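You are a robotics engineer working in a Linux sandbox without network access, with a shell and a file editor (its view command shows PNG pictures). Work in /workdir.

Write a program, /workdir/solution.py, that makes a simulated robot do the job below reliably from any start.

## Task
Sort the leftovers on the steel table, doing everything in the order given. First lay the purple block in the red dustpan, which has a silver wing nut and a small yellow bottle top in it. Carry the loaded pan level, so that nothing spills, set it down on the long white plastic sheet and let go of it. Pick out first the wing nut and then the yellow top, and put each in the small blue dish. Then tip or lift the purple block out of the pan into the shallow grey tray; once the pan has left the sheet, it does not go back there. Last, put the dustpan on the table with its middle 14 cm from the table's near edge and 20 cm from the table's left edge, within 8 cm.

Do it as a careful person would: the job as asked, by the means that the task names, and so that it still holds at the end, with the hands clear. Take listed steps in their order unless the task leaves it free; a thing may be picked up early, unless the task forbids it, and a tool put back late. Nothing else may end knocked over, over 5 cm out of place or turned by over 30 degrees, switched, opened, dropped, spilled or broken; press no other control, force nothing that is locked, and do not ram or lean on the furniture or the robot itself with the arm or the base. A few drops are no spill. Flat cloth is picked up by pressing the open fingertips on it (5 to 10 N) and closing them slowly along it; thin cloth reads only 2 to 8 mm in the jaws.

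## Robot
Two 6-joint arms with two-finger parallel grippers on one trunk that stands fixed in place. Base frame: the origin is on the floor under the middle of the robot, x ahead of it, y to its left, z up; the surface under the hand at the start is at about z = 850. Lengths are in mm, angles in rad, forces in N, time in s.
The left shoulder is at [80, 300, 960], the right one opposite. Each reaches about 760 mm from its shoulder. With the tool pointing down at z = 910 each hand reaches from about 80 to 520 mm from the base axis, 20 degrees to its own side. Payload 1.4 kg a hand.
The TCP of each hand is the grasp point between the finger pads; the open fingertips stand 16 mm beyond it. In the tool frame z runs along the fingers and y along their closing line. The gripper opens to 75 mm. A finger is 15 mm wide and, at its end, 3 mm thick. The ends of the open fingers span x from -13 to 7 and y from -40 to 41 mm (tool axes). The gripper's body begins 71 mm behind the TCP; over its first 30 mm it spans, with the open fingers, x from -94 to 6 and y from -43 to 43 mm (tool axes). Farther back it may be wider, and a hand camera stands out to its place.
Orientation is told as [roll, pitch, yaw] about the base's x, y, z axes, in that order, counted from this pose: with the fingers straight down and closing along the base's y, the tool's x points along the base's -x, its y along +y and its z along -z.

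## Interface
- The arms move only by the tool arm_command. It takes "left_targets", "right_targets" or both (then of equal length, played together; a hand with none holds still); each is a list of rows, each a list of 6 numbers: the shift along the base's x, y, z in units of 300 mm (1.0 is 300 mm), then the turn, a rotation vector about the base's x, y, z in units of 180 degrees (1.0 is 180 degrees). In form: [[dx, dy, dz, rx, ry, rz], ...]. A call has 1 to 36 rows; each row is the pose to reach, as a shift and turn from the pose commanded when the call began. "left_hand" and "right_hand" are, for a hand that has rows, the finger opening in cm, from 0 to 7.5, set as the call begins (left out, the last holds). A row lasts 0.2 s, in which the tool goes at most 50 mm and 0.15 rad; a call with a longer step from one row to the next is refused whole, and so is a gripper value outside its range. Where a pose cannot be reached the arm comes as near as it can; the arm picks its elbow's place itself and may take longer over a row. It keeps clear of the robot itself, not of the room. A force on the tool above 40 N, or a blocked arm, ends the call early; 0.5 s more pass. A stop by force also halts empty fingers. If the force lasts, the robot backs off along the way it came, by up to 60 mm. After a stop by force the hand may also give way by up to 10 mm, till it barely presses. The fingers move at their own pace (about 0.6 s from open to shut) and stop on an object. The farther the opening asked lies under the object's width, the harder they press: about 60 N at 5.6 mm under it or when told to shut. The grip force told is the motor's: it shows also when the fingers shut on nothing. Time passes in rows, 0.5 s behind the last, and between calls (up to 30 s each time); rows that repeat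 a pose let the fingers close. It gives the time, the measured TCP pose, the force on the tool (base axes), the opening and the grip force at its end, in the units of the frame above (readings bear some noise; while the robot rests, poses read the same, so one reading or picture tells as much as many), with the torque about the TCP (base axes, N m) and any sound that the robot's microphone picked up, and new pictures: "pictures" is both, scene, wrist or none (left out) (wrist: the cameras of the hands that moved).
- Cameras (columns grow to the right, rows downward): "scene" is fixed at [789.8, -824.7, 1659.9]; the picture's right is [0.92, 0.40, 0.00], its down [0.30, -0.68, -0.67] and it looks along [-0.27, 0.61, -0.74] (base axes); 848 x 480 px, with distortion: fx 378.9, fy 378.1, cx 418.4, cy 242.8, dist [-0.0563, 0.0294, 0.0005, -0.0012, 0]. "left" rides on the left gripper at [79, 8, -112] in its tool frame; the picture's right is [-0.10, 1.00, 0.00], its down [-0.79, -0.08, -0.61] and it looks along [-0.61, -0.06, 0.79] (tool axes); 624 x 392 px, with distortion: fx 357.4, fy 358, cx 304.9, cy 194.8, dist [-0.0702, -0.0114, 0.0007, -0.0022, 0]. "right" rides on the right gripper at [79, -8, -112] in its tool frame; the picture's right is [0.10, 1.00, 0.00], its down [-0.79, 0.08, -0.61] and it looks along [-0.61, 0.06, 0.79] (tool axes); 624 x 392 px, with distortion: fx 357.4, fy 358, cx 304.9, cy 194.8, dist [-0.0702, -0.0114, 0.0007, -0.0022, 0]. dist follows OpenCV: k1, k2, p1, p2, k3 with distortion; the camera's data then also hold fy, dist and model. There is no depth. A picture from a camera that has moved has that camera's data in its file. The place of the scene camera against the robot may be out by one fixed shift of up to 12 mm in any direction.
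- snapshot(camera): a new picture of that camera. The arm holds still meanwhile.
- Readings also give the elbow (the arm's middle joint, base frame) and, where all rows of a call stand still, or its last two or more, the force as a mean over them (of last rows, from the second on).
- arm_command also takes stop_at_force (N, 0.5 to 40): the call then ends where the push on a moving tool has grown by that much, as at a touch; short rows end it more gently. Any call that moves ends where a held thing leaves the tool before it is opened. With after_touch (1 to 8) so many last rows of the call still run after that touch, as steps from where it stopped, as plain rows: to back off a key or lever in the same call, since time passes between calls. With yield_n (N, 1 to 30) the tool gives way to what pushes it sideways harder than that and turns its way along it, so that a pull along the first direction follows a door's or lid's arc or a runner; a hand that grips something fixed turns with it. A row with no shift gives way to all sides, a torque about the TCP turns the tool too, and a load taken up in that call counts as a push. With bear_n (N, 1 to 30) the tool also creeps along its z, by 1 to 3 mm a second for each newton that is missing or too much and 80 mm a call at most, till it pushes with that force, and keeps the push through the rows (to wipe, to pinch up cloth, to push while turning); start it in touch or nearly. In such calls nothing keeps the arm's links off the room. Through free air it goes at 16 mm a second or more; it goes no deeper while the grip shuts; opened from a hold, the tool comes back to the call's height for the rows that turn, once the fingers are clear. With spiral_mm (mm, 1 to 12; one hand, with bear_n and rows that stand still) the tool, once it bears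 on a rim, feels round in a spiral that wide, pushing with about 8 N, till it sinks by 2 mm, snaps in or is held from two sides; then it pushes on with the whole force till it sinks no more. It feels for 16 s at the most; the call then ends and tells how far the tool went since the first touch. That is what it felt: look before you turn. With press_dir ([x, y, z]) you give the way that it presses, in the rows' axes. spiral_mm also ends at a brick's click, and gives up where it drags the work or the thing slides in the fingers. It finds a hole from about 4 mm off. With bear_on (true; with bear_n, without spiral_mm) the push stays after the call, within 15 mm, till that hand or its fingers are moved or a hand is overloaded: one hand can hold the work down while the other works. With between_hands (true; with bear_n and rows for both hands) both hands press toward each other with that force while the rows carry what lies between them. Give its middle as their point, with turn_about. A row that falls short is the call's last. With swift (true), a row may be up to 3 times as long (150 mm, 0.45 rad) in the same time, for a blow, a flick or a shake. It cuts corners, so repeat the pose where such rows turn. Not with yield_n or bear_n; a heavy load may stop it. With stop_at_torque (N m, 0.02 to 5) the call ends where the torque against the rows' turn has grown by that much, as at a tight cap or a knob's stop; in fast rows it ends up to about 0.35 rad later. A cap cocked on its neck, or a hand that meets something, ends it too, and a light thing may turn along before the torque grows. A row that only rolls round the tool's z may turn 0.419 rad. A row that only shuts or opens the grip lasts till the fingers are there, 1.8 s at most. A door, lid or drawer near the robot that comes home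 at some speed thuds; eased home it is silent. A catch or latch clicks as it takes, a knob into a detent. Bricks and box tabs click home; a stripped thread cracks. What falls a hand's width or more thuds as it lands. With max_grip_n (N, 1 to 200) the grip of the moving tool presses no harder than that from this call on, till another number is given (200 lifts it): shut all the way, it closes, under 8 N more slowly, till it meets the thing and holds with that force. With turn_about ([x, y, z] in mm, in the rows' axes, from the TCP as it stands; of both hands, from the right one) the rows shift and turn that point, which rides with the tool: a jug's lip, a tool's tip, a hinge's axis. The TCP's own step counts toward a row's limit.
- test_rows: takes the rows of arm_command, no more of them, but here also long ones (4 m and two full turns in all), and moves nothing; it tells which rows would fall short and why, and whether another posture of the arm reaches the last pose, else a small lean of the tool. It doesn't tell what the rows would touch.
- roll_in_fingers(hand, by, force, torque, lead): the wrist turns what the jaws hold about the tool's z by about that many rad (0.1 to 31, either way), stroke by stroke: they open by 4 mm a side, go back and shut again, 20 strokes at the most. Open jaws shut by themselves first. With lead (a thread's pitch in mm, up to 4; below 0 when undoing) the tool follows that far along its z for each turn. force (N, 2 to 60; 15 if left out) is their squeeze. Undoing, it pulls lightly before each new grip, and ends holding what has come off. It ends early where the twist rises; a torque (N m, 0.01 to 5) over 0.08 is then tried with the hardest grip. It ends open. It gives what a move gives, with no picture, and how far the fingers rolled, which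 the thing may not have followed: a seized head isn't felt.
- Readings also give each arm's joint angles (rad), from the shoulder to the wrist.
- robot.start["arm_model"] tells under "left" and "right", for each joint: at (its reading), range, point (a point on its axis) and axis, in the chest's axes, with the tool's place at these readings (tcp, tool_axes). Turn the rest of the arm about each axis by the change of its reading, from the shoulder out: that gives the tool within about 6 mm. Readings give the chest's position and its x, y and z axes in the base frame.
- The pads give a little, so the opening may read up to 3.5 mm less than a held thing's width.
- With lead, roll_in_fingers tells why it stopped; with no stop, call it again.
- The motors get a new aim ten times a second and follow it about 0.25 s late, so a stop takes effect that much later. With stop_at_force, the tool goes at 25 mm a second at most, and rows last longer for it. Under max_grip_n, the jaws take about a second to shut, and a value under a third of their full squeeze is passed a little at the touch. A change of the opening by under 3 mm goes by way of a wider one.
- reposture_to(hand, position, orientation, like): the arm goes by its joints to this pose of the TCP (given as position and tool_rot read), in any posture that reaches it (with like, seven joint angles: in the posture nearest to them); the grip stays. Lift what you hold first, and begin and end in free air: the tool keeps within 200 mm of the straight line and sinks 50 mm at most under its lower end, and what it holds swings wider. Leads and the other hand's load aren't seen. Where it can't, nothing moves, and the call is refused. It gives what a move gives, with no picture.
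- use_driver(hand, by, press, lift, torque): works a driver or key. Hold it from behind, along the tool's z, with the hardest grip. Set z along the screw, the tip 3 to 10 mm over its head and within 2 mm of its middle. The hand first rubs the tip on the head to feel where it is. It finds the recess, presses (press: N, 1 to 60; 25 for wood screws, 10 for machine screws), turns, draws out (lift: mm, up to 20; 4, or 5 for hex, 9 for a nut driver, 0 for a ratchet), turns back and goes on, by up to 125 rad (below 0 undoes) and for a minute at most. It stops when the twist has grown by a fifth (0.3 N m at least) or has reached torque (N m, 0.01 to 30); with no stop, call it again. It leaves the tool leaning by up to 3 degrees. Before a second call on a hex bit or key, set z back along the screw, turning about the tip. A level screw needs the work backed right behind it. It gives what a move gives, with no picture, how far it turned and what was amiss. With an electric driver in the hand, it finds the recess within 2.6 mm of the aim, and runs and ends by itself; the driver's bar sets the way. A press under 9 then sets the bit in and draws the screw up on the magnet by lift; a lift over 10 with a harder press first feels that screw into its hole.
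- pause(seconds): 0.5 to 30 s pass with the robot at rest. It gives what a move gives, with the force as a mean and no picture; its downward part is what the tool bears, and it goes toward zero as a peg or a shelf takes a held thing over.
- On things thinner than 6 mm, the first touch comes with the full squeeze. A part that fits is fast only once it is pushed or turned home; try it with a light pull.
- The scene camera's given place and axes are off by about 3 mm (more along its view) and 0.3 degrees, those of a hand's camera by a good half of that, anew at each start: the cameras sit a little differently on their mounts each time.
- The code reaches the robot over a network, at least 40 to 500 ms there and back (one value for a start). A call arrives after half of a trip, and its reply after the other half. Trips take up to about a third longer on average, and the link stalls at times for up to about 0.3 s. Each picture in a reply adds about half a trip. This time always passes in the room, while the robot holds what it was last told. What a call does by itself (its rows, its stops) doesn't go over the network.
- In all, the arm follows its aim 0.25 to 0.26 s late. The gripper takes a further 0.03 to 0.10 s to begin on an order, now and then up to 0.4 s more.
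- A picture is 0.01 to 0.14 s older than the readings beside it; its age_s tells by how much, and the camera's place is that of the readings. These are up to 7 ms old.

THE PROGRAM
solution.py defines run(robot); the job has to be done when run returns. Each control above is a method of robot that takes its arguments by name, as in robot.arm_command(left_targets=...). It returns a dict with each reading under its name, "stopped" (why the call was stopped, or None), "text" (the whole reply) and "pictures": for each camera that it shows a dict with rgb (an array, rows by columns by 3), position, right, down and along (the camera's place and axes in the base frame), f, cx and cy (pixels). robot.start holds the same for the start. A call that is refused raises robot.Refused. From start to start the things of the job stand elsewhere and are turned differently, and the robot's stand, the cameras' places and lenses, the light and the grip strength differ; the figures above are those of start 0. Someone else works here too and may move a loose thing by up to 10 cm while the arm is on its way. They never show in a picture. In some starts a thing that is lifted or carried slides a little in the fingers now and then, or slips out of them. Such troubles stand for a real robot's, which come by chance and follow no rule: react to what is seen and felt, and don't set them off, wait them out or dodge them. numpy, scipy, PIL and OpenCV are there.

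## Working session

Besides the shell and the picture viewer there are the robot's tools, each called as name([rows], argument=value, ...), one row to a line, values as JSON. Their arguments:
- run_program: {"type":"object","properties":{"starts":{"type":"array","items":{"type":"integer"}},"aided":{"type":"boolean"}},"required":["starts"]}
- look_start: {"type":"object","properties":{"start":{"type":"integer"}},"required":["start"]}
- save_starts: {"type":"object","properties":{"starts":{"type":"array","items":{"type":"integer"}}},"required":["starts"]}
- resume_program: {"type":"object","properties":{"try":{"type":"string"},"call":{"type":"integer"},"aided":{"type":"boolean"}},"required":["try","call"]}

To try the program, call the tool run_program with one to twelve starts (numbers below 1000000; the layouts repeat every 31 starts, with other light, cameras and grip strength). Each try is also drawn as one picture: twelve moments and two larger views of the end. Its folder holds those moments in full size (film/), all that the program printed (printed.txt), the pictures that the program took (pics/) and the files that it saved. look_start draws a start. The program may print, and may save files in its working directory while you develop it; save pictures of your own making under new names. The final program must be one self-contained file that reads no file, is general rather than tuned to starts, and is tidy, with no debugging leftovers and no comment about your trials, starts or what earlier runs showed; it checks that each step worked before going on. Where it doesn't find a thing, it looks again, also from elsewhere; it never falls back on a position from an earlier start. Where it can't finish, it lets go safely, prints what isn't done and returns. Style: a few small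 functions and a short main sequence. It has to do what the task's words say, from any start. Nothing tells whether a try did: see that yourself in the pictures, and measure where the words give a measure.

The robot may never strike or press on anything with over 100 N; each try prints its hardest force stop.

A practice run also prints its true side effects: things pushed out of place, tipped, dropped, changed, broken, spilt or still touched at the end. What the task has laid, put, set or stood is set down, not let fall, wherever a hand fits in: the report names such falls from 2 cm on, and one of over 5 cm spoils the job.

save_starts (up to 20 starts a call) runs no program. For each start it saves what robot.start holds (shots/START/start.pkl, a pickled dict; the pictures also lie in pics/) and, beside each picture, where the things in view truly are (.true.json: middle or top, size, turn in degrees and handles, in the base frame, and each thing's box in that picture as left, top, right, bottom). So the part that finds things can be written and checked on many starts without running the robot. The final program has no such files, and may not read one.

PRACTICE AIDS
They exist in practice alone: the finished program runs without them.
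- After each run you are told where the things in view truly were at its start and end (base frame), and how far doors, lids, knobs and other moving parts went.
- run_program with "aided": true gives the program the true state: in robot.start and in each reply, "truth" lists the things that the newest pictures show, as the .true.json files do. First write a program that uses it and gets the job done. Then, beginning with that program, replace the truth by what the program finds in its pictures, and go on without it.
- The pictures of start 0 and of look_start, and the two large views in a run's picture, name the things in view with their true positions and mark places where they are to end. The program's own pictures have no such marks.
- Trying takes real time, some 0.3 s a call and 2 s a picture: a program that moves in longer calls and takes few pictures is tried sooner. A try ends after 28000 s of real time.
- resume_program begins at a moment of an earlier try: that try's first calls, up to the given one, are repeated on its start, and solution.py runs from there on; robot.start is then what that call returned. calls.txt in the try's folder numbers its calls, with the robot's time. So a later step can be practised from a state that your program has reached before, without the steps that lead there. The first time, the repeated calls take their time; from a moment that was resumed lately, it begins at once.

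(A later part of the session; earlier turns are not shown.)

run_program(starts=[6,7,8,9], aided=true)

```text
start 6: the program ran to its end; ended at 314 s after 175 calls; force stops 0; side effects: floor scrap is still touched; picture: runs/014_start6/film.png
truly, at the start (base frame, mm): purple acrylic block middle [487.0, 294.0, 856.0], turned 86.0 degrees; dustpan middle [648.0, 100.0, 882.0], turned 180.0 degrees; white acrylic offcut middle [600.0, -135.0, 851.0], turned 90.0 degrees; wing nut middle [610.0, 40.0, 863.0], turned 90.0 degrees; dish for end caps top [441.0, -383.0, 854.0], turned 48.0 degrees; yellow bottle top middle [610.0, 160.0, 859.0], turned 90.0 degrees; tray for cut strokes top [620.0, -430.0, 853.0], turned -180.0 degrees; bare back strip of the steel table top [545.0, -550.0, 850.0], turned 90.0 degrees; silicone end cap middle [447.0, -357.0, 857.0], turned 126.0 degrees; silicone end cap middle [431.0, -375.0, 857.0], turned 65.0 degrees; silicone end cap middle [415.0, -393.0, 857.0], turned 153.0 degrees; silicone end cap middle [466.0, -375.0, 857.0], turned -168.0 degrees; silicone end cap middle [450.0, -392.0, 857.0], turned 91.0 degrees; silicone end cap middle [434.0, -410.0, 857.0], turned 63.0 degrees; length of soft neon flex middle [736.0, -461.0, 855.0]
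truly, at the end (base frame, mm): purple acrylic block middle [520.0, -145.0, 863.0], turned 78.0 degrees; dustpan middle [606.0, -163.0, 885.0], turned 178.0 degrees; white acrylic offcut middle [600.0, -135.0, 851.0], turned 90.0 degrees; wing nut middle [441.0, -392.0, 867.0], turned 6.0 degrees; dish for end caps top [445.0, -384.0, 854.0], turned 48.0 degrees; yellow bottle top middle [435.0, -392.0, 874.0], turned 104.0 degrees; tray for cut strokes top [620.0, -430.0, 853.0], turned -180.0 degrees; bare back strip of the steel table top [545.0, -550.0, 850.0], turned 90.0 degrees; silicone end cap middle [451.0, -358.0, 857.0], turned 126.0 degrees; silicone end cap middle [470.0, -375.0, 857.0], turned -168.0 degrees; silicone end cap middle [435.0, -376.0, 857.0], turned 65.0 degrees; silicone end cap middle [455.0, -393.0, 857.0], turned 91.0 degrees; silicone end cap middle [418.0, -394.0, 857.0], turned 153.0 degrees; silicone end cap middle [439.0, -412.0, 857.0], turned 64.0 degrees; length of soft neon flex middle [736.0, -461.0, 855.0]
Stopped: the grey tray is out of the right arm's reach. Not done: lift the block into the tray; put the pan in its place.

start 7: the program ran to its end; ended at 262 s after 159 calls; force stops 0; side effects: none; picture: runs/014_start7/film.png
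truly, at the start (base frame, mm): purple acrylic block middle [539.0, 346.0, 856.0], turned -152.0 degrees; dustpan middle [598.0, 150.0, 882.0], turned 180.0 degrees; white acrylic offcut middle [550.0, -85.0, 851.0], turned 90.0 degrees; wing nut middle [560.0, 90.0, 863.0], turned 90.0 degrees; dish for end caps top [407.0, -389.0, 854.0], turned 114.0 degrees; yellow bottle top middle [560.0, 210.0, 859.0], turned 90.0 degrees; tray for cut strokes top [570.0, -380.0, 853.0], turned -180.0 degrees; bare back strip of the steel table top [495.0, -500.0, 850.0], turned 90.0 degrees; silicone end cap middle [410.0, -363.0, 857.0], turned -102.0 degrees; silicone end cap middle [386.0, -373.0, 857.0], turned -168.0 degrees; silicone end cap middle [419.0, -385.0, 857.0], turned 157.0 degrees; silicone end cap middle [396.0, -395.0, 857.0], turned 131.0 degrees; silicone end cap middle [429.0, -407.0, 857.0], turned 129.0 degrees; silicone end cap middle [405.0, -417.0, 857.0], turned -141.0 degrees; length of soft neon flex middle [686.0, -411.0, 855.0]
truly, at the end (base frame, mm): purple acrylic block middle [578.0, -387.0, 860.0], turned -179.0 degrees; dustpan middle [531.0, 274.0, 882.0], turned -180.0 degrees; white acrylic offcut middle [550.0, -85.0, 851.0], turned 90.0 degrees; wing nut middle [403.0, -390.0, 864.0], turned 86.0 degrees; dish for end caps top [407.0, -389.0, 854.0], turned 114.0 degrees; yellow bottle top middle [402.0, -390.0, 872.0], turned -178.0 degrees; tray for cut strokes top [570.0, -380.0, 853.0], turned 180.0 degrees; bare back strip of the steel table top [495.0, -500.0, 850.0], turned 90.0 degrees; silicone end cap middle [386.0, -373.0, 857.0], turned -168.0 degrees; silicone end cap middle [410.0, -363.0, 857.0], turned -102.0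 degrees; silicone end cap middle [391.0, -400.0, 857.0], turned 129.0 degrees; silicone end cap middle [419.0, -384.0, 857.0], turned 156.0 degrees; silicone end cap middle [405.0, -417.0, 857.0], turned -141.0 degrees; silicone end cap middle [429.0, -407.0, 857.0], turned 129.0 degrees; length of soft neon flex middle [686.0, -411.0, 855.0]

start 8: the program ran to its end; ended at 246 s after 143 calls; force stops 0; side effects: floor scrap is still touched; picture: runs/014_start8/film.png
truly, at the start (base frame, mm): purple acrylic block middle [550.0, 348.0, 856.0], turned 25.0 degrees; dustpan middle [598.0, 150.0, 882.0], turned 180.0 degrees; white acrylic offcut middle [550.0, -85.0, 851.0], turned 90.0 degrees; wing nut middle [560.0, 90.0, 863.0], turned 90.0 degrees; dish for end caps top [401.0, -406.0, 854.0], turned 173.0 degrees; yellow bottle top middle [560.0, 210.0, 859.0], turned 90.0 degrees; tray for cut strokes top [570.0, -380.0, 853.0], turned -180.0 degrees; bare back strip of the steel table top [495.0, -500.0, 850.0], turned 90.0 degrees; silicone end cap middle [380.0, -390.0, 857.0], turned -42.0 degrees; silicone end cap middle [403.0, -393.0, 857.0], turned -144.0 degrees; silicone end cap middle [427.0, -396.0, 857.0], turned -171.0 degrees; silicone end cap middle [377.0, -416.0, 857.0], turned -109.0 degrees; silicone end cap middle [401.0, -419.0, 857.0], turned -170.0 degrees; silicone end cap middle [424.0, -422.0, 857.0], turned -82.0 degrees; length of soft neon flex middle [686.0, -411.0, 855.0]
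truly, at the end (base frame, mm): purple acrylic block middle [560.0, -377.0, 887.0], turned 3.0 degrees; dustpan middle [585.0, -168.0, 885.0], turned -174.0 degrees; white acrylic offcut middle [550.0, -85.0, 851.0], turned 90.0 degrees; wing nut middle [394.0, -402.0, 864.0], turned 34.0 degrees; dish for end caps top [403.0, -408.0, 854.0], turned 173.0 degrees; yellow bottle top middle [393.0, -401.0, 873.0], turned 17.0 degrees; tray for cut strokes top [575.0, -423.0, 853.0], turned -174.0 degrees; bare back strip of the steel table top [495.0, -500.0, 850.0], turned 90.0 degrees; silicone end cap middle [429.0, -397.0, 857.0], turned -171.0 degrees; silicone end cap middle [426.0, -423.0, 857.0], turned -82.0 degrees; length of soft neon flex middle [692.0, -411.0, 855.0]; silicone end cap middle [408.0, -392.0, 857.0], turned -145.0 degrees; silicone end cap middle [403.0, -422.0, 857.0], turned -171.0 degrees; silicone end cap middle [378.0, -418.0, 857.0], turned -109.0 degrees; spring clamp middle [818.0, 349.0, 862.0], turned 95.0 degrees
Stopped: the grey tray can't be found. Not done: lift the block into the tray; put the pan in its place.

start 9: the program ran to its end; ended at 243 s after 146 calls; force stops 0; side effects: none; picture: runs/014_start9/film.png
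truly, at the start (base frame, mm): purple acrylic block middle [482.0, 403.0, 856.0], turned -120.0 degrees; dustpan middle [648.0, 200.0, 882.0], turned 180.0 degrees; white acrylic offcut middle [600.0, -35.0, 851.0], turned 90.0 degrees; wing nut middle [610.0, 140.0, 863.0], turned 90.0 degrees; dish for end caps top [446.0, -218.0, 854.0], turned -126.0 degrees; yellow bottle top middle [610.0, 260.0, 859.0], turned 90.0 degrees; tray for cut strokes top [620.0, -330.0, 853.0], turned -180.0 degrees; bare back strip of the steel table top [545.0, -450.0, 850.0], turned 90.0 degrees; silicone end cap middle [443.0, -244.0, 857.0], turned -48.0 degrees; silicone end cap middle [422.0, -229.0, 857.0], turned 18.0 degrees; silicone end cap middle [457.0, -225.0, 857.0], turned -109.0 degrees; silicone end cap middle [436.0, -210.0, 857.0], turned -83.0 degrees; silicone end cap middle [471.0, -205.0, 857.0], turned -21.0 degrees; silicone end cap middle [450.0, -190.0, 857.0], turned -110.0 degrees; length of soft neon flex middle [736.0, -361.0, 855.0]
truly, at the end (base frame, mm): purple acrylic block middle [531.0, 33.0, 863.0], turned 176.0 degrees; dustpan middle [584.0, -15.0, 885.0], turned 174.0 degrees; white acrylic offcut middle [600.0, -35.0, 851.0], turned 90.0 degrees; wing nut middle [446.0, -240.0, 860.0], turned -22.0 degrees; dish for end caps top [447.0, -219.0, 854.0], turned -126.0 degrees; yellow bottle top middle [584.0, 95.0, 862.0], turned 141.0 degrees; tray for cut strokes top [620.0, -330.0, 853.0], turned -180.0 degrees; bare back strip of the steel table top [545.0, -450.0, 850.0], turned 90.0 degrees; silicone end cap middle [452.0, -190.0, 857.0], turned -112.0 degrees; silicone end cap middle [472.0, -206.0, 857.0], turned -21.0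 degrees; silicone end cap middle [436.0, -193.0, 857.0], turned -71.0 degrees; silicone end cap middle [458.0, -225.0, 857.0], turned -109.0 degrees; silicone end cap middle [422.0, -229.0, 857.0], turned 19.0 degrees; silicone end cap middle [444.0, -251.0, 857.0], turned -50.0 degrees; spring clamp middle [868.0, 399.0, 862.0], turned 95.0 degrees
Stopped: the yellow top is out of the right arm's reach. Not done: put the yellow top in the dish; lift the block into the tray; put the pan in its place.
```

```bash
cd /workdir; tail -qn1 runs/01[4-9]*/dev.txt
```

```text
END real 733 cpu 27
END real 694 cpu 18
END real 663 cpu 21
END real 639 cpu 19
```

```bash
cd /workdir && wc -l part*.py debug.py && cat part1_see.py
```

```text
  338 part1_see.py
  169 part2_arm.py
  386 part3_job.py
   62 debug.py
  955 total
"""Sorts the leftovers on the steel table: block, wing nut and bottle top, by way of the dustpan.

Lengths are in mm and poses are 4 x 4 matrices in the base frame. A hand's pose has its origin
at the TCP, and its axes are the base's when the fingers point down and close along y.
A thing's pose has its origin on its underside.
"""
from dataclasses import dataclass
from itertools import product

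import cv2
import numpy as np
from numpy.linalg import inv
from scipy.optimize import brentq, least_squares
from scipy.spatial import ConvexHull, cKDTree
from scipy.spatial.transform import Rotation

TABLE_Z = 850.0
WORK_AREA = np.array([(260, -720), (800, 600)])
FINGER = np.array([(-7, 0, -16), (-7, 3, -16), (8, 0, -11), (8, 3, -11), (62, 0, 60),
                   (62, 24, 66), (-8, 24, 52), (-9, 24, 70), (-8, 0, 70)], float)
PALM = np.array(list(product((-8, 60), (-50, 0, 50), (66, 90))), float)


# ---------------------------------------------------------------- geometry

def frame(position=(0, 0, 0), yaw=0.0, lean=0.0, roll=0.0):
    """A pose from angles in degrees; a positive lean points the fingers forward."""
    pose = np.eye(4)
    pose[:3, :3] = Rotation.from_euler("ZYX", [yaw, -lean, roll], degrees=True).as_matrix()
    pose[:3, 3] = position
    return pose


def angles(pose):
    """Yaw, lean and roll of a pose, in degrees."""
    return Rotation.from_matrix(pose[:3, :3]).as_euler("ZYX", degrees=True) * (1, -1, 1)


def apply(pose, points):
    return np.asarray(points, float) @ pose[:3, :3].T + pose[:3, 3]


def shifted(pose, x=0.0, y=0.0, z=0.0):
    return frame((x, y, z)) @ pose


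def level(pose):
    return frame(pose[:3, 3], angles(pose)[0])


def distance(a, b):
    """How far apart two poses are as seen from above."""
    return np.linalg.norm((a - b)[:2, 3])


def nudged(pose, change):
    """The pose shifted by change[:3] and turned about its origin by change[3:] (degrees)."""
    out = shifted(pose, *change[:3])
    out[:3, :3] = Rotation.from_rotvec(change[3:], degrees=True).as_matrix() @ pose[:3, :3]
    return out


def rectangle(x0, x1, half_width, z):
    return np.array([(x0, -half_width, z), (x1, -half_width, z),
                     (x1, half_width, z), (x0, half_width, z)], float)


def octagon(half_length, half_width, z, bevel=5):
    """A rectangle with its corners cut off."""
    quarter = np.array([(half_length, half_width - bevel, z), (half_length - bevel, half_width, z)])
    half = np.vstack([quarter, quarter[::-1] * (-1, 1, 1)])
    return np.vstack([half, half * (-1, -1, 1)]).astype(float)


def ring(corners):
    """The edges of a closed polygon."""
    return np.stack([corners, np.roll(corners, -1, axis=0)], axis=1).astype(float)


def along(edges, spacing):
    """Points spread evenly over edges, and the index of the edge that each lies on."""
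    counts = np.ceil(np.linalg.norm(edges[:, 1] - edges[:, 0], axis=1) / spacing).astype(int)
    index = np.repeat(np.arange(len(edges)), counts)
    share = np.concatenate([(np.arange(n) + 0.5) / n for n in counts])[:, None]
    return edges[index, 0] * (1 - share) + edges[index, 1] * share, index


def fingers(gap):
    return [(FINGER + (0, gap / 2, 0)) * (1, side, 1) for side in (1, -1)]


# ---------------------------------------------------------------- the things

@dataclass(eq=False)
class Thing:
    name: str
    hue: float | None                 # degrees; None for a grey or white thing
    face: np.ndarray                  # the level polygon that shows this colour
    outline: np.ndarray = None        # level edges by which it is recognised
    edges: np.ndarray = None          # edges of the coloured body, for an exact fit
    turns: tuple = (-90, 90)          # the yaws that differ in looks
    widths: tuple = None              # the least and the most that the jaws read on it
    opening: float = 36               # of the jaws when they reach for it
    squeeze: float = 200


PAN_SIDE = np.array([(-124, 122.5, 2), (33, 122.5, 48), (82.5, 122.5, 48), (82.5, 122.5, 1)])
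PAN_WALLS = np.concatenate([ring(PAN_SIDE), ring(PAN_SIDE * (1, -1, 1)),
                            np.stack([PAN_SIDE[2:], PAN_SIDE[2:] * (1, -1, 1)], axis=1)])
PAN_LIP, PAN_FOOT = rectangle(-133.5, -88, 121, 4), rectangle(-133.5, 82.5, 122.5, 0)
BLOCK_TOP, DISH_RIM = rectangle(-45, 45, 25, 12), octagon(45, 35, 17)
TRAY_RIM, TABLE_CORNER = rectangle(-100, 100, 130, 22), rectangle(0, 200, 100, 0) - (0, 100, 0)
SHEET_TOP = np.array([(187, 126, 3), (-165, 14, 3), (-188, -97, 3), (164, -44, 3)], float)
NUT_HUB, WING_TOP = 9, np.linspace((11, 0, 14), (16.5, 0, 18.3), 6)
FLOOR = 4                                              # of the pan, the dish and the tray

PAN = Thing("dustpan", 1, rectangle(-88, 80, 120, FLOOR), ring(PAN_LIP),
            np.concatenate([ring(PAN_LIP)[1:2], PAN_WALLS]), (-180, 180), widths=(1, 6))
BLOCK = Thing("purple block", 258, BLOCK_TOP, ring(BLOCK_TOP),
              np.concatenate([ring(BLOCK_TOP), ring(BLOCK_TOP * (1, 1, 0))]),
              widths=(46, 53), opening=68)
DISH = Thing("blue dish", 215, DISH_RIM, ring(DISH_RIM),
             np.concatenate([ring(DISH_RIM), ring(octagon(42, 32, 1))]))
TRAY = Thing("grey tray", None, TRAY_RIM, ring(TRAY_RIM))
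SHEET = Thing("white sheet", None, SHEET_TOP, ring(SHEET_TOP), turns=(-180, 180))
CORNER = Thing("table's near left corner", None, TABLE_CORNER, ring(TABLE_CORNER)[2:],
               turns=(-20, 20))
NUT = Thing("wing nut", None, rectangle(-19, 19, 6, 17), widths=(5, 24), squeeze=35)
TOP = Thing("yellow top", 50, rectangle(-9, 9, 9, 11), widths=(8, 20), squeeze=20)


# ---------------------------------------------------------------- seeing

class View:
    """A picture with its camera's pose, and a mask of what the robot does not hide in it."""

    def __init__(self, picture, correction, play, pivot):
        self.lens, self.play, self.pivot = picture, play, pivot
        self.pose = frame(picture["position"])
        self.pose[:3, :3] = np.transpose([picture[axis] for axis in ("right", "down", "along")])
        self.pose = correction @ self.pose
        rgb = cv2.GaussianBlur(np.asarray(picture["rgb"], np.float32) + 1, (0, 0), 0.7) / 256
        greys = rgb[rgb.min(axis=2) > 0.7 * rgb.max(axis=2)]
        rgb /= np.median(greys / greys.min(axis=1, keepdims=True), axis=0)
        self.hsv = cv2.cvtColor(rgb, cv2.COLOR_RGB2HSV)
        self.lab = cv2.cvtColor(rgb, cv2.COLOR_RGB2Lab)
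        self.white = np.log(rgb.min(axis=2) + 0.05)
        self.free = np.ones(rgb.shape[:2], np.float32)

    def project(self, points):
        local = apply(inv(self.pose), points)
        x, y = np.moveaxis(local[..., :2] / np.maximum(local[..., 2:], 5), -1, 0)
        k1, k2, p1, p2, k3 = self.lens["dist"]
        r = np.minimum(x * x + y * y, 2)
        scale = 1 + r * (k1 + r * (k2 + r * k3)) + 2 * np.clip(p1 * y + p2 * x, -0.1, 0.1)
        return np.stack([self.lens["f"] * (x * scale + p2 * r) + self.lens["cx"],
                         self.lens["fy"] * (y * scale + p1 * r) + self.lens["cy"]], axis=-1)

    def hide(self, bodies, margin):
        """Masks out convex bodies, and so many pixels round them."""
        for corners in bodies:
            hull = cv2.convexHull(self.project(corners).astype(np.int32))
            cv2.fillConvexPoly(self.free, hull, 0)
            cv2.polylines(self.free, [hull], True, 0, 2 * margin)

    def colour(self, hue):
        """1 where the picture has this hue (None: no hue at all), else 0."""
        if hue is None:
            return np.float32(self.hsv[..., 1] < 0.2)
        off = np.abs((self.hsv[..., 0] - hue + 180) % 360 - 180)
        return np.float32((off < (9 if hue == PAN.hue else 18)) & (self.hsv[..., 1] > 0.22))

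    def plane(self, low, high, z, step):
        """The pixel of each point of a level grid; sampling there gives a view from above."""
        x, y = np.mgrid[low[0]:high[0]:step, low[1]:high[1]:step]
        return self.project(np.dstack([x, y, np.full_like(x, z)]))


def sample(image, pixels):
    return cv2.remap(image, pixels.astype(np.float32), None, cv2.INTER_LINEAR)


def evidence(view, thing, pixels):
    """Edge direction (as a doubled angle) and agreement in colour, seen from above."""
    lab = cv2.GaussianBlur(sample(view.lab, pixels), (0, 0), 0.6)
    gx, gy = (cv2.Sobel(lab, -1, *order, scale=1 / 8) for order in ((0, 1), (1, 0)))
    xx, yy, xy = (gx * gx).sum(axis=2), (gy * gy).sum(axis=2), (gx * gy).sum(axis=2)
    strength = xx + yy + (0.3 if thing.hue is None else 3.0)
    colour = sample(view.colour(thing.hue), pixels) - (1.0 if thing.hue is None else 0.7)
    free = cv2.erode(np.floor(sample(view.free, pixels)), np.ones((5, 5)))
    return np.dstack([(xx - yy) / strength, 2 * xy / strength, colour]) * free[..., None]


def template(thing, yaw, step, half):
    """The evidence that a thing with this yaw would give."""
    turn = frame(yaw=yaw)
    out = np.zeros((2 * half + 1, 2 * half + 1, 3), np.float32)
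    face = np.round(apply(turn, thing.face)[:, 1::-1] / step).astype(np.int32) + half
    cv2.fillConvexPoly(out, face, (0, 0, 1))
    out /= out.sum()
    edges = apply(turn, thing.outline) / step
    points, index = along(edges, 0.5)
    dx, dy, _ = (edges[:, 1] - edges[:, 0]).T
    doubled = 2 * np.arctan2(dx, -dy)[index]
    cells = np.round(points[:, :2]).astype(int) + half
    np.add.at(out[..., :2], tuple(cells.T), np.c_[np.cos(doubled), np.sin(doubled)] / len(points))
    return out


def match_outline(view, thing, area, z):
    """The pose within the area that suits a thing's outline best, and a score up to about 1."""
    radius = np.linalg.norm(np.vstack([thing.face, *thing.outline])[:, :2], axis=1).max()
    step = 3.0 if radius > 100 else 2.0
    half = int(radius / step) + 2
    pixels = view.plane(area[0] - half * step, area[1] + half * step, z + thing.face[0, 2], step)
    seen = evidence(view, thing, pixels)
    best = None, -np.inf
    for yaw in np.arange(*thing.turns, np.degrees(2 * step / radius)):
        scores = cv2.matchTemplate(seen, template(thing, yaw, step, half), cv2.TM_CCORR)
        _, score, _, (col, row) = cv2.minMaxLoc(scores)
        if score > best[1]:
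            best = frame((*(area[0] + (row * step, col * step)), z), yaw), score
    return best


def silhouette(thing, eye):
    """The edges that bound a thing's colour as seen from the eye (in the thing's frame)."""
    rays = thing.edges - eye
    normals = np.cross(rays[:, 0], rays[:, 1])
    sides = rays.reshape(-1, 3) @ (normals / np.linalg.norm(normals, axis=1)[:, None]).T
    bounding = (sides.min(axis=0) > -1) | (sides.max(axis=0) < 1)
    bounding[0] |= thing is PAN                       # the border between lip and floor
    return thing.edges[bounding]


def trace_edges(view, thing, pose, reach):
    """Points of a thing's silhouette, each with its normal and the edge pixel found along it."""
    edges = silhouette(thing, apply(inv(pose), view.pose[:3, 3]))
    points, index = along(edges, 4)
    pixels = view.project(apply(pose, points))
    ahead = view.project(apply(pose, points + 0.01 * (edges[index, 1] - edges[index, 0])))
    normals = (ahead - pixels)[:, ::-1] * (1, -1)
    inward = view.project(apply(pose, thing.face.mean(axis=0))) - pixels
    normals *= np.sign((normals * inward).sum(axis=1, keepdims=True))
    normals /= np.linalg.norm(normals, axis=1, keepdims=True) + 1e-9
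    lines = pixels[:, None] + np.arange(-reach - 3, reach + 3.1, 0.5)[:, None] * normals[:, None]
    colour, lab, free = (sample(i, lines) for i in (view.colour(thing.hue), view.lab, view.free))
    rise = (colour[:, 12:] - colour[:, :-12]) * np.floor(free[:, 12:] * free[:, :-12])
    quality = rise * np.linalg.norm(lab[:, 7:-5] - lab[:, 5:-7], axis=2)
    visible = free[:, 2 * reach:2 * reach + 13].min(axis=1) > 0.99
    found = visible & (quality.max(axis=1) > 1)
    targets = lines[np.arange(len(lines)), quality.argmax(axis=1) + 6]
    return points[found], normals[found], targets[found], visible.sum()


def fit_edges(view, thing, guess):
    """Fits a pose to a thing's edges; returns it with the share of the visible edges that agree.

    The view's play tells how far the guess may be shifted, tilted about the pivot and turned.
    """
    def changed(change):
        *offsets, turn = change * view.play
        return nudged(view.pivot, (*offsets, 0)) @ inv(view.pivot) @ guess @ frame(yaw=turn)

    def misfit(change):
        return ((view.project(apply(changed(change), points)) - targets) * normals).sum(axis=1)

    change = np.zeros(6)
    scale = view.lens["f"] / np.linalg.norm(guess[:3, 3] - view.pose[:3, 3])
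    for tolerance in (20, 12, 6, 3, 2):
        reach = int(min(tolerance * scale, 2 * tolerance)) + 2
        points, normals, targets, visible = trace_edges(view, thing, changed(change), reach)
        if len(points) < 20:
            return guess, 0.0
        change = least_squares(lambda c: np.r_[np.arctan(3 * misfit(c) / reach), c], change,
                               ftol=1e-3).x
    return changed(change), (np.abs(misfit(change)) < 1.5 + scale).sum() / visible


def match_nut(view, area, z):
    """The upright wing nut's pose and score: a dark bore in a bright ring, between bright wings."""
    pixels = view.plane(*area, z + NUT_HUB, 0.5)
    white = sample(view.white, pixels)
    around = np.round(9 * np.exp(2j * np.pi * np.arange(12) / 12))
    rim = np.sort([np.roll(white, (int(o.real), int(o.imag)), (0, 1)) for o in around], axis=0)[1]
    usable = np.floor(sample(view.free * (1 - view.colour(TOP.hue)), pixels))
    usable = cv2.erode(usable, np.ones((15, 15)), borderValue=0)
    _, bore, _, (col, row) = cv2.minMaxLoc(cv2.GaussianBlur(rim - white, (0, 0), 1.5) * usable)
    poses = [frame((*(area[0] + (row / 2, col / 2)), z), yaw) for yaw in range(0, 360, 3)]
    shine = view.white / 5 - view.hsv[..., 1]
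    shine = sample(shine, view.project([apply(pose, WING_TOP) for pose in poses])).mean(axis=1)
    wings = shine.reshape(2, -1).min(axis=0) - np.percentile(shine, 25)
    return poses[wings.argmax()], bore, wings.max()


def match_blob(view, thing, area, z):
    """The poses of the patches that have a small thing's size and colour."""
    length, _, height = thing.face.max(axis=0) * (2, 2, 1)
    pixels = view.plane(*area, z + height / 2, 1.0)
    if thing.hue is None:
        mask = sample(view.hsv[..., 1], pixels) < 0.7 * np.median(view.hsv[view.colour(PAN.hue) > 0, 1])
        mask &= cv2.dilate(sample(view.colour(BLOCK.hue), pixels), np.ones((5, 5))) < 0.5
    else:
        mask = sample(view.colour(thing.hue), pixels) > 0.5
    free = sample(view.free, pixels) > 0.99
    mask = cv2.morphologyEx(np.uint8(mask & free), cv2.MORPH_CLOSE, np.ones((3, 3)))
    count, labels = cv2.connectedComponents(mask)
    red = sample(view.colour(PAN.hue), pixels)
    cut_off = labels[cv2.dilate(np.uint8(~free), np.ones((3, 3)), borderValue=1) > 0]
    for label in np.setdiff1d(np.arange(1, count), cut_off):
        points = np.argwhere(labels == label) + area[0]
        ground = (cv2.dilate(np.uint8(labels == label), np.ones((13, 13))) > mask) & free
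        if 90 < len(points) < 800 and (thing.hue or red[ground].mean() > 0.5):
            spreads, axes = np.linalg.eigh(np.cov(points.T))
            if spreads[0] > 5 and 0.6 * length < np.ptp(points @ axes[:, 1]) < length + 20:
                yield frame((*points.mean(axis=0), z), np.degrees(np.arctan2(*axes[::-1, 1])))


def detect(view, thing, area, expected=None):
    """A thing's pose as this picture shows it, or None."""
    z = TABLE_Z if expected is None else expected[2, 3]
    if thing is NUT:
        pose, bore, wings = match_nut(view, area, z)
        if bore > 0.25 and bore + wings > 0.5:
            return pose
    if thing.outline is None:
        return min(match_blob(view, thing, area, z), key=lambda p: distance(p, expected), default=None)
    fits = [(None, 0.0)]
    if thing.edges is not None and expected is not None:
        fits.append(fit_edges(view, thing, expected))
    if fits[-1][1] < 0.9:
        pose, score = match_outline(view, thing, area, z)
        if thing.edges is None:
            in_place = expected is not None and distance(pose, expected) < 20
            return pose if score > (0.4 if in_place else 0.62) else None
        fits += [fit_edges(view, thing, pose @ frame(yaw=turn)) for turn in (0, 90) if score > 0.4]
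    pose, share = max(fits, key=lambda fit: fit[1])
    return pose if share > 0.6 else None
```

```bash
cd /workdir && cat part2_arm.py
```

```text
# ---------------------------------------------------------------- the arms

SHOULDERS = {"left": np.array([60, 300, 960]), "right": np.array([60, -300, 960])}
SHOULDER_OFFSET, UPPER_ARM, FOREARM, WRIST_LINK, FOREARM_CRANK = 20, 264, 252.2, 74, 0.2402
WRIST, CAMERA = np.array([44, 0, 166.4]), np.array([-79, 0, 112])      # in the hand's frame
JOINT_LIMITS = np.array([(-1.6, -1.0, 0.4, -1.4, -1.45, -2.0), (1.6, 1.9, 2.6, 1.48, 1.45, 2.0)])
HOVER = 65                                             # clears all that lies on the table
FRICTION_PLAY = np.array([2.8, 9.0, 6.5, 4.5, 5.3, 4.5]) / 1000


def joints_for(side, pose):
    """The six joint angles that put a hand in a pose."""
    x, y, z = apply(pose, WRIST) - SHOULDERS[side]
    swing = np.arctan2(y, x)
    pitch, tilt, spin = (Rotation.from_euler("z", -swing)
                         * Rotation.from_matrix(pose[:3, :3])).as_euler("YXZ")
    out = np.hypot(x, y) - SHOULDER_OFFSET + WRIST_LINK * np.sin(pitch)
    up = z + WRIST_LINK * np.cos(pitch)
    bend = np.arccos(np.clip((out ** 2 + up ** 2 - UPPER_ARM ** 2 - FOREARM ** 2)
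                             / (2 * UPPER_ARM * FOREARM), -1, 1))
    lift = np.arctan2(out, up) - np.angle(UPPER_ARM + FOREARM * np.exp(1j * bend))
    return np.array([swing, lift, bend, np.pi + pitch - lift - bend - FOREARM_CRANK, tilt, spin])


def chain(side, joints):
    """The places of an arm's joints from the shoulder to the wrist, and the hand's pose."""
    swing, lift, bend, flex, tilt, spin = joints
    slopes = np.array([np.pi / 2, lift, lift + bend, lift + bend + flex + FOREARM_CRANK])
    links = np.c_[np.sin(slopes) * np.cos(swing), np.sin(slopes) * np.sin(swing), np.cos(slopes)]
    lengths = np.array([SHOULDER_OFFSET, UPPER_ARM, FOREARM, WRIST_LINK])
    places = SHOULDERS[side] + np.cumsum(links * lengths[:, None], axis=0)
    pose = frame(places[-1], yaw=np.degrees(swing))
    pose[:3, :3] @= Rotation.from_euler("YXZ", [slopes[-1] - np.pi, tilt, spin]).as_matrix()
    return places, pose @ frame(-WRIST)


def joint_margin(side, pose):
    joints = joints_for(side, pose)
    return np.min([joints - JOINT_LIMITS[0], JOINT_LIMITS[1] - joints])


def nearest_joints(side, pose):
    """The joint angles for a pose, leaning the hand outward if only that brings it into reach."""
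    x, y, _ = pose[:3, 3] - SHOULDERS[side]
    outward = np.array([0, 0, 0, y, -x, 0]) / np.hypot(x, y)

    def margin(angle):
        return joint_margin(side, nudged(pose, outward * angle))

    angle = brentq(margin, 0, 35) if margin(0) < 0 < margin(35) else 0
    return np.clip(joints_for(side, nudged(pose, outward * angle)), *JOINT_LIMITS)


def tip_level(pose):
    return apply(pose, FINGER[[0, 2]])[:, 2].min()


def at_height(pose, height):
    """A hand's pose, raised or lowered till the fingertips are so far over the table."""
    return shifted(pose, z=TABLE_Z + height - tip_level(pose))


class Arm:
    """Moves one hand. Its true pose is the one that is read, times an error that is measured."""

    def __init__(self, robot, side):
        self.robot, self.side, self.reply = robot, side, robot.start
        self.error, self.holding = np.eye(4), None
        self.commanded = self.read_pose
        self.sag = np.zeros(6)                         # how far a load holds the joints back
        self.lookout = frame((300, SHOULDERS[side][1], TABLE_Z + 200), lean=10)

    def read(self, name):
        return self.reply[f"{self.side}_{name}"]

    @property
    def read_pose(self):
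        roll, pitch, yaw = np.degrees(self.read("tool_rot"))
        return frame(self.read("position"), yaw, -pitch, roll)

    @property
    def pose(self):
        return self.read_pose @ self.error

    @property
    def gap(self):
        return self.read("finger_gap")

    def reaches(self, pose):
        return joint_margin(self.side, pose @ inv(self.error)) > 0.03

    def path(self, target, speed):
        """The poses to command for a smooth move: they lead the joints by friction and sag."""
        ends = self.read_pose, target @ inv(self.error)
        start, end = (np.r_[pose[:3, 3], angles(pose)] for pose in ends)
        steps = max(np.linalg.norm((end - start)[:3]) / speed, np.abs(end - start)[3:].sum() / 6)
        joints = joints_for(self.side, self.read_pose)
        lead = joints_for(self.side, self.commanded) - joints - self.sag
        play = np.clip(lead, -FRICTION_PLAY, FRICTION_PLAY)
        strain = lead - play
        for share in np.sin(np.linspace(0, np.pi / 2, int(1.6 * steps) + 4)[1:]) ** 2:
            step = start + (end - start) * share
            previous, joints = joints, nearest_joints(self.side, frame(step[:3], *step[3:]))
            play = np.clip(play + 4 * (joints - previous), -FRICTION_PLAY, FRICTION_PLAY)
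            yield chain(self.side, joints + play + self.sag + strain * (1 - share))[1]

    def command(self, poses, **options):
        """Plays poses; tells whether nothing stopped the arm."""
        rows = [[*(pose - self.commanded)[:3, 3] / 300,
                 *Rotation.from_matrix((pose @ inv(self.commanded))[:3, :3]).as_rotvec() / np.pi]
                for pose in poses]
        self.reply = self.robot.arm_command(**{f"{self.side}_targets": rows}, **options)
        self.commanded = self.read_pose if self.reply["stopped"] else poses[-1]
        return not self.reply["stopped"]

    def move(self, target, speed=35):
        """Goes to a pose at up to so many mm a row."""
        poses = list(self.path(target, speed))
        return self.command(poses[:36]) and (len(poses) <= 36 or self.move(target, speed))

    def settle(self, target, speed=20, tolerance=3):
        """Goes to a pose in free air and makes up for what the soft joints leave of the way."""
        wanted = nearest_joints(self.side, target @ inv(self.error))
        for _ in range(4):
            if not self.move(target, speed) or np.linalg.norm((self.pose - target)[:3, 3]) < tolerance:
                return
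            self.sag = np.clip(self.sag + wanted - joints_for(self.side, self.read_pose), -0.1, 0.1)

    def rise(self):
        if tip_level(self.pose) < TABLE_Z + HOVER - 8:
            self.move(at_height(self.pose, HOVER), speed=20)

    def travel(self, target):
        """Takes the empty hand to a pose above the things on the table."""
        self.rise()
        if not np.allclose(self.pose, target, atol=[0.03, 0.03, 0.03, 5]):
            self.move(target)

    def touch_down(self, target):
        """Sinks to a pose on a surface, and on until the surface holds the hand back."""
        for depth in (6, 11, 16):
            aim = shifted(target, z=-depth)
            if not self.move(aim, speed=10) or self.pose[2, 3] > aim[2, 3] + 2.5:
                return

    def grip(self, gap, force=200):
        """Sets the fingers' opening; when they shut, gives them time to build up their force."""
        self.sag = np.zeros(6)
        self.command([self.commanded] * (1 if gap else 5), max_grip_n=force,
                     **{f"{self.side}_hand": min(gap, 75) / 10})

    def hulls(self):
        """Convex bodies round the fingers, the palm and the links."""
        pose = self.read_pose
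        joints = [SHOULDERS[self.side] - (0, 0, 90), *chain(self.side, joints_for(self.side, pose))[0],
                  apply(pose, WRIST - (0, 0, 66)), apply(pose, CAMERA)]
        cube = np.array(list(product((-34, 34), repeat=3)))
        return ([apply(pose, part) for part in (*fingers(self.gap), PALM)]
                + [np.vstack([a + cube, b + cube]) for a, b in zip(joints, joints[1:])])

    def overlook(self, place):
        """Takes the hand to where its camera sees a place and all round it past the fingers."""
        x, y, _ = place[:3, 3] - SHOULDERS[self.side]
        out = np.clip(np.hypot(x, y) - 180, 220, 460)
        lean = np.degrees(np.arctan2(np.hypot(x, y) - out + 115, 245)) - 20
        heading = frame(SHOULDERS[self.side] * (1, 1, 0), np.degrees(np.arctan2(y, x)))
        self.travel(heading @ frame((out, 0, TABLE_Z + 180), lean=lean))
```

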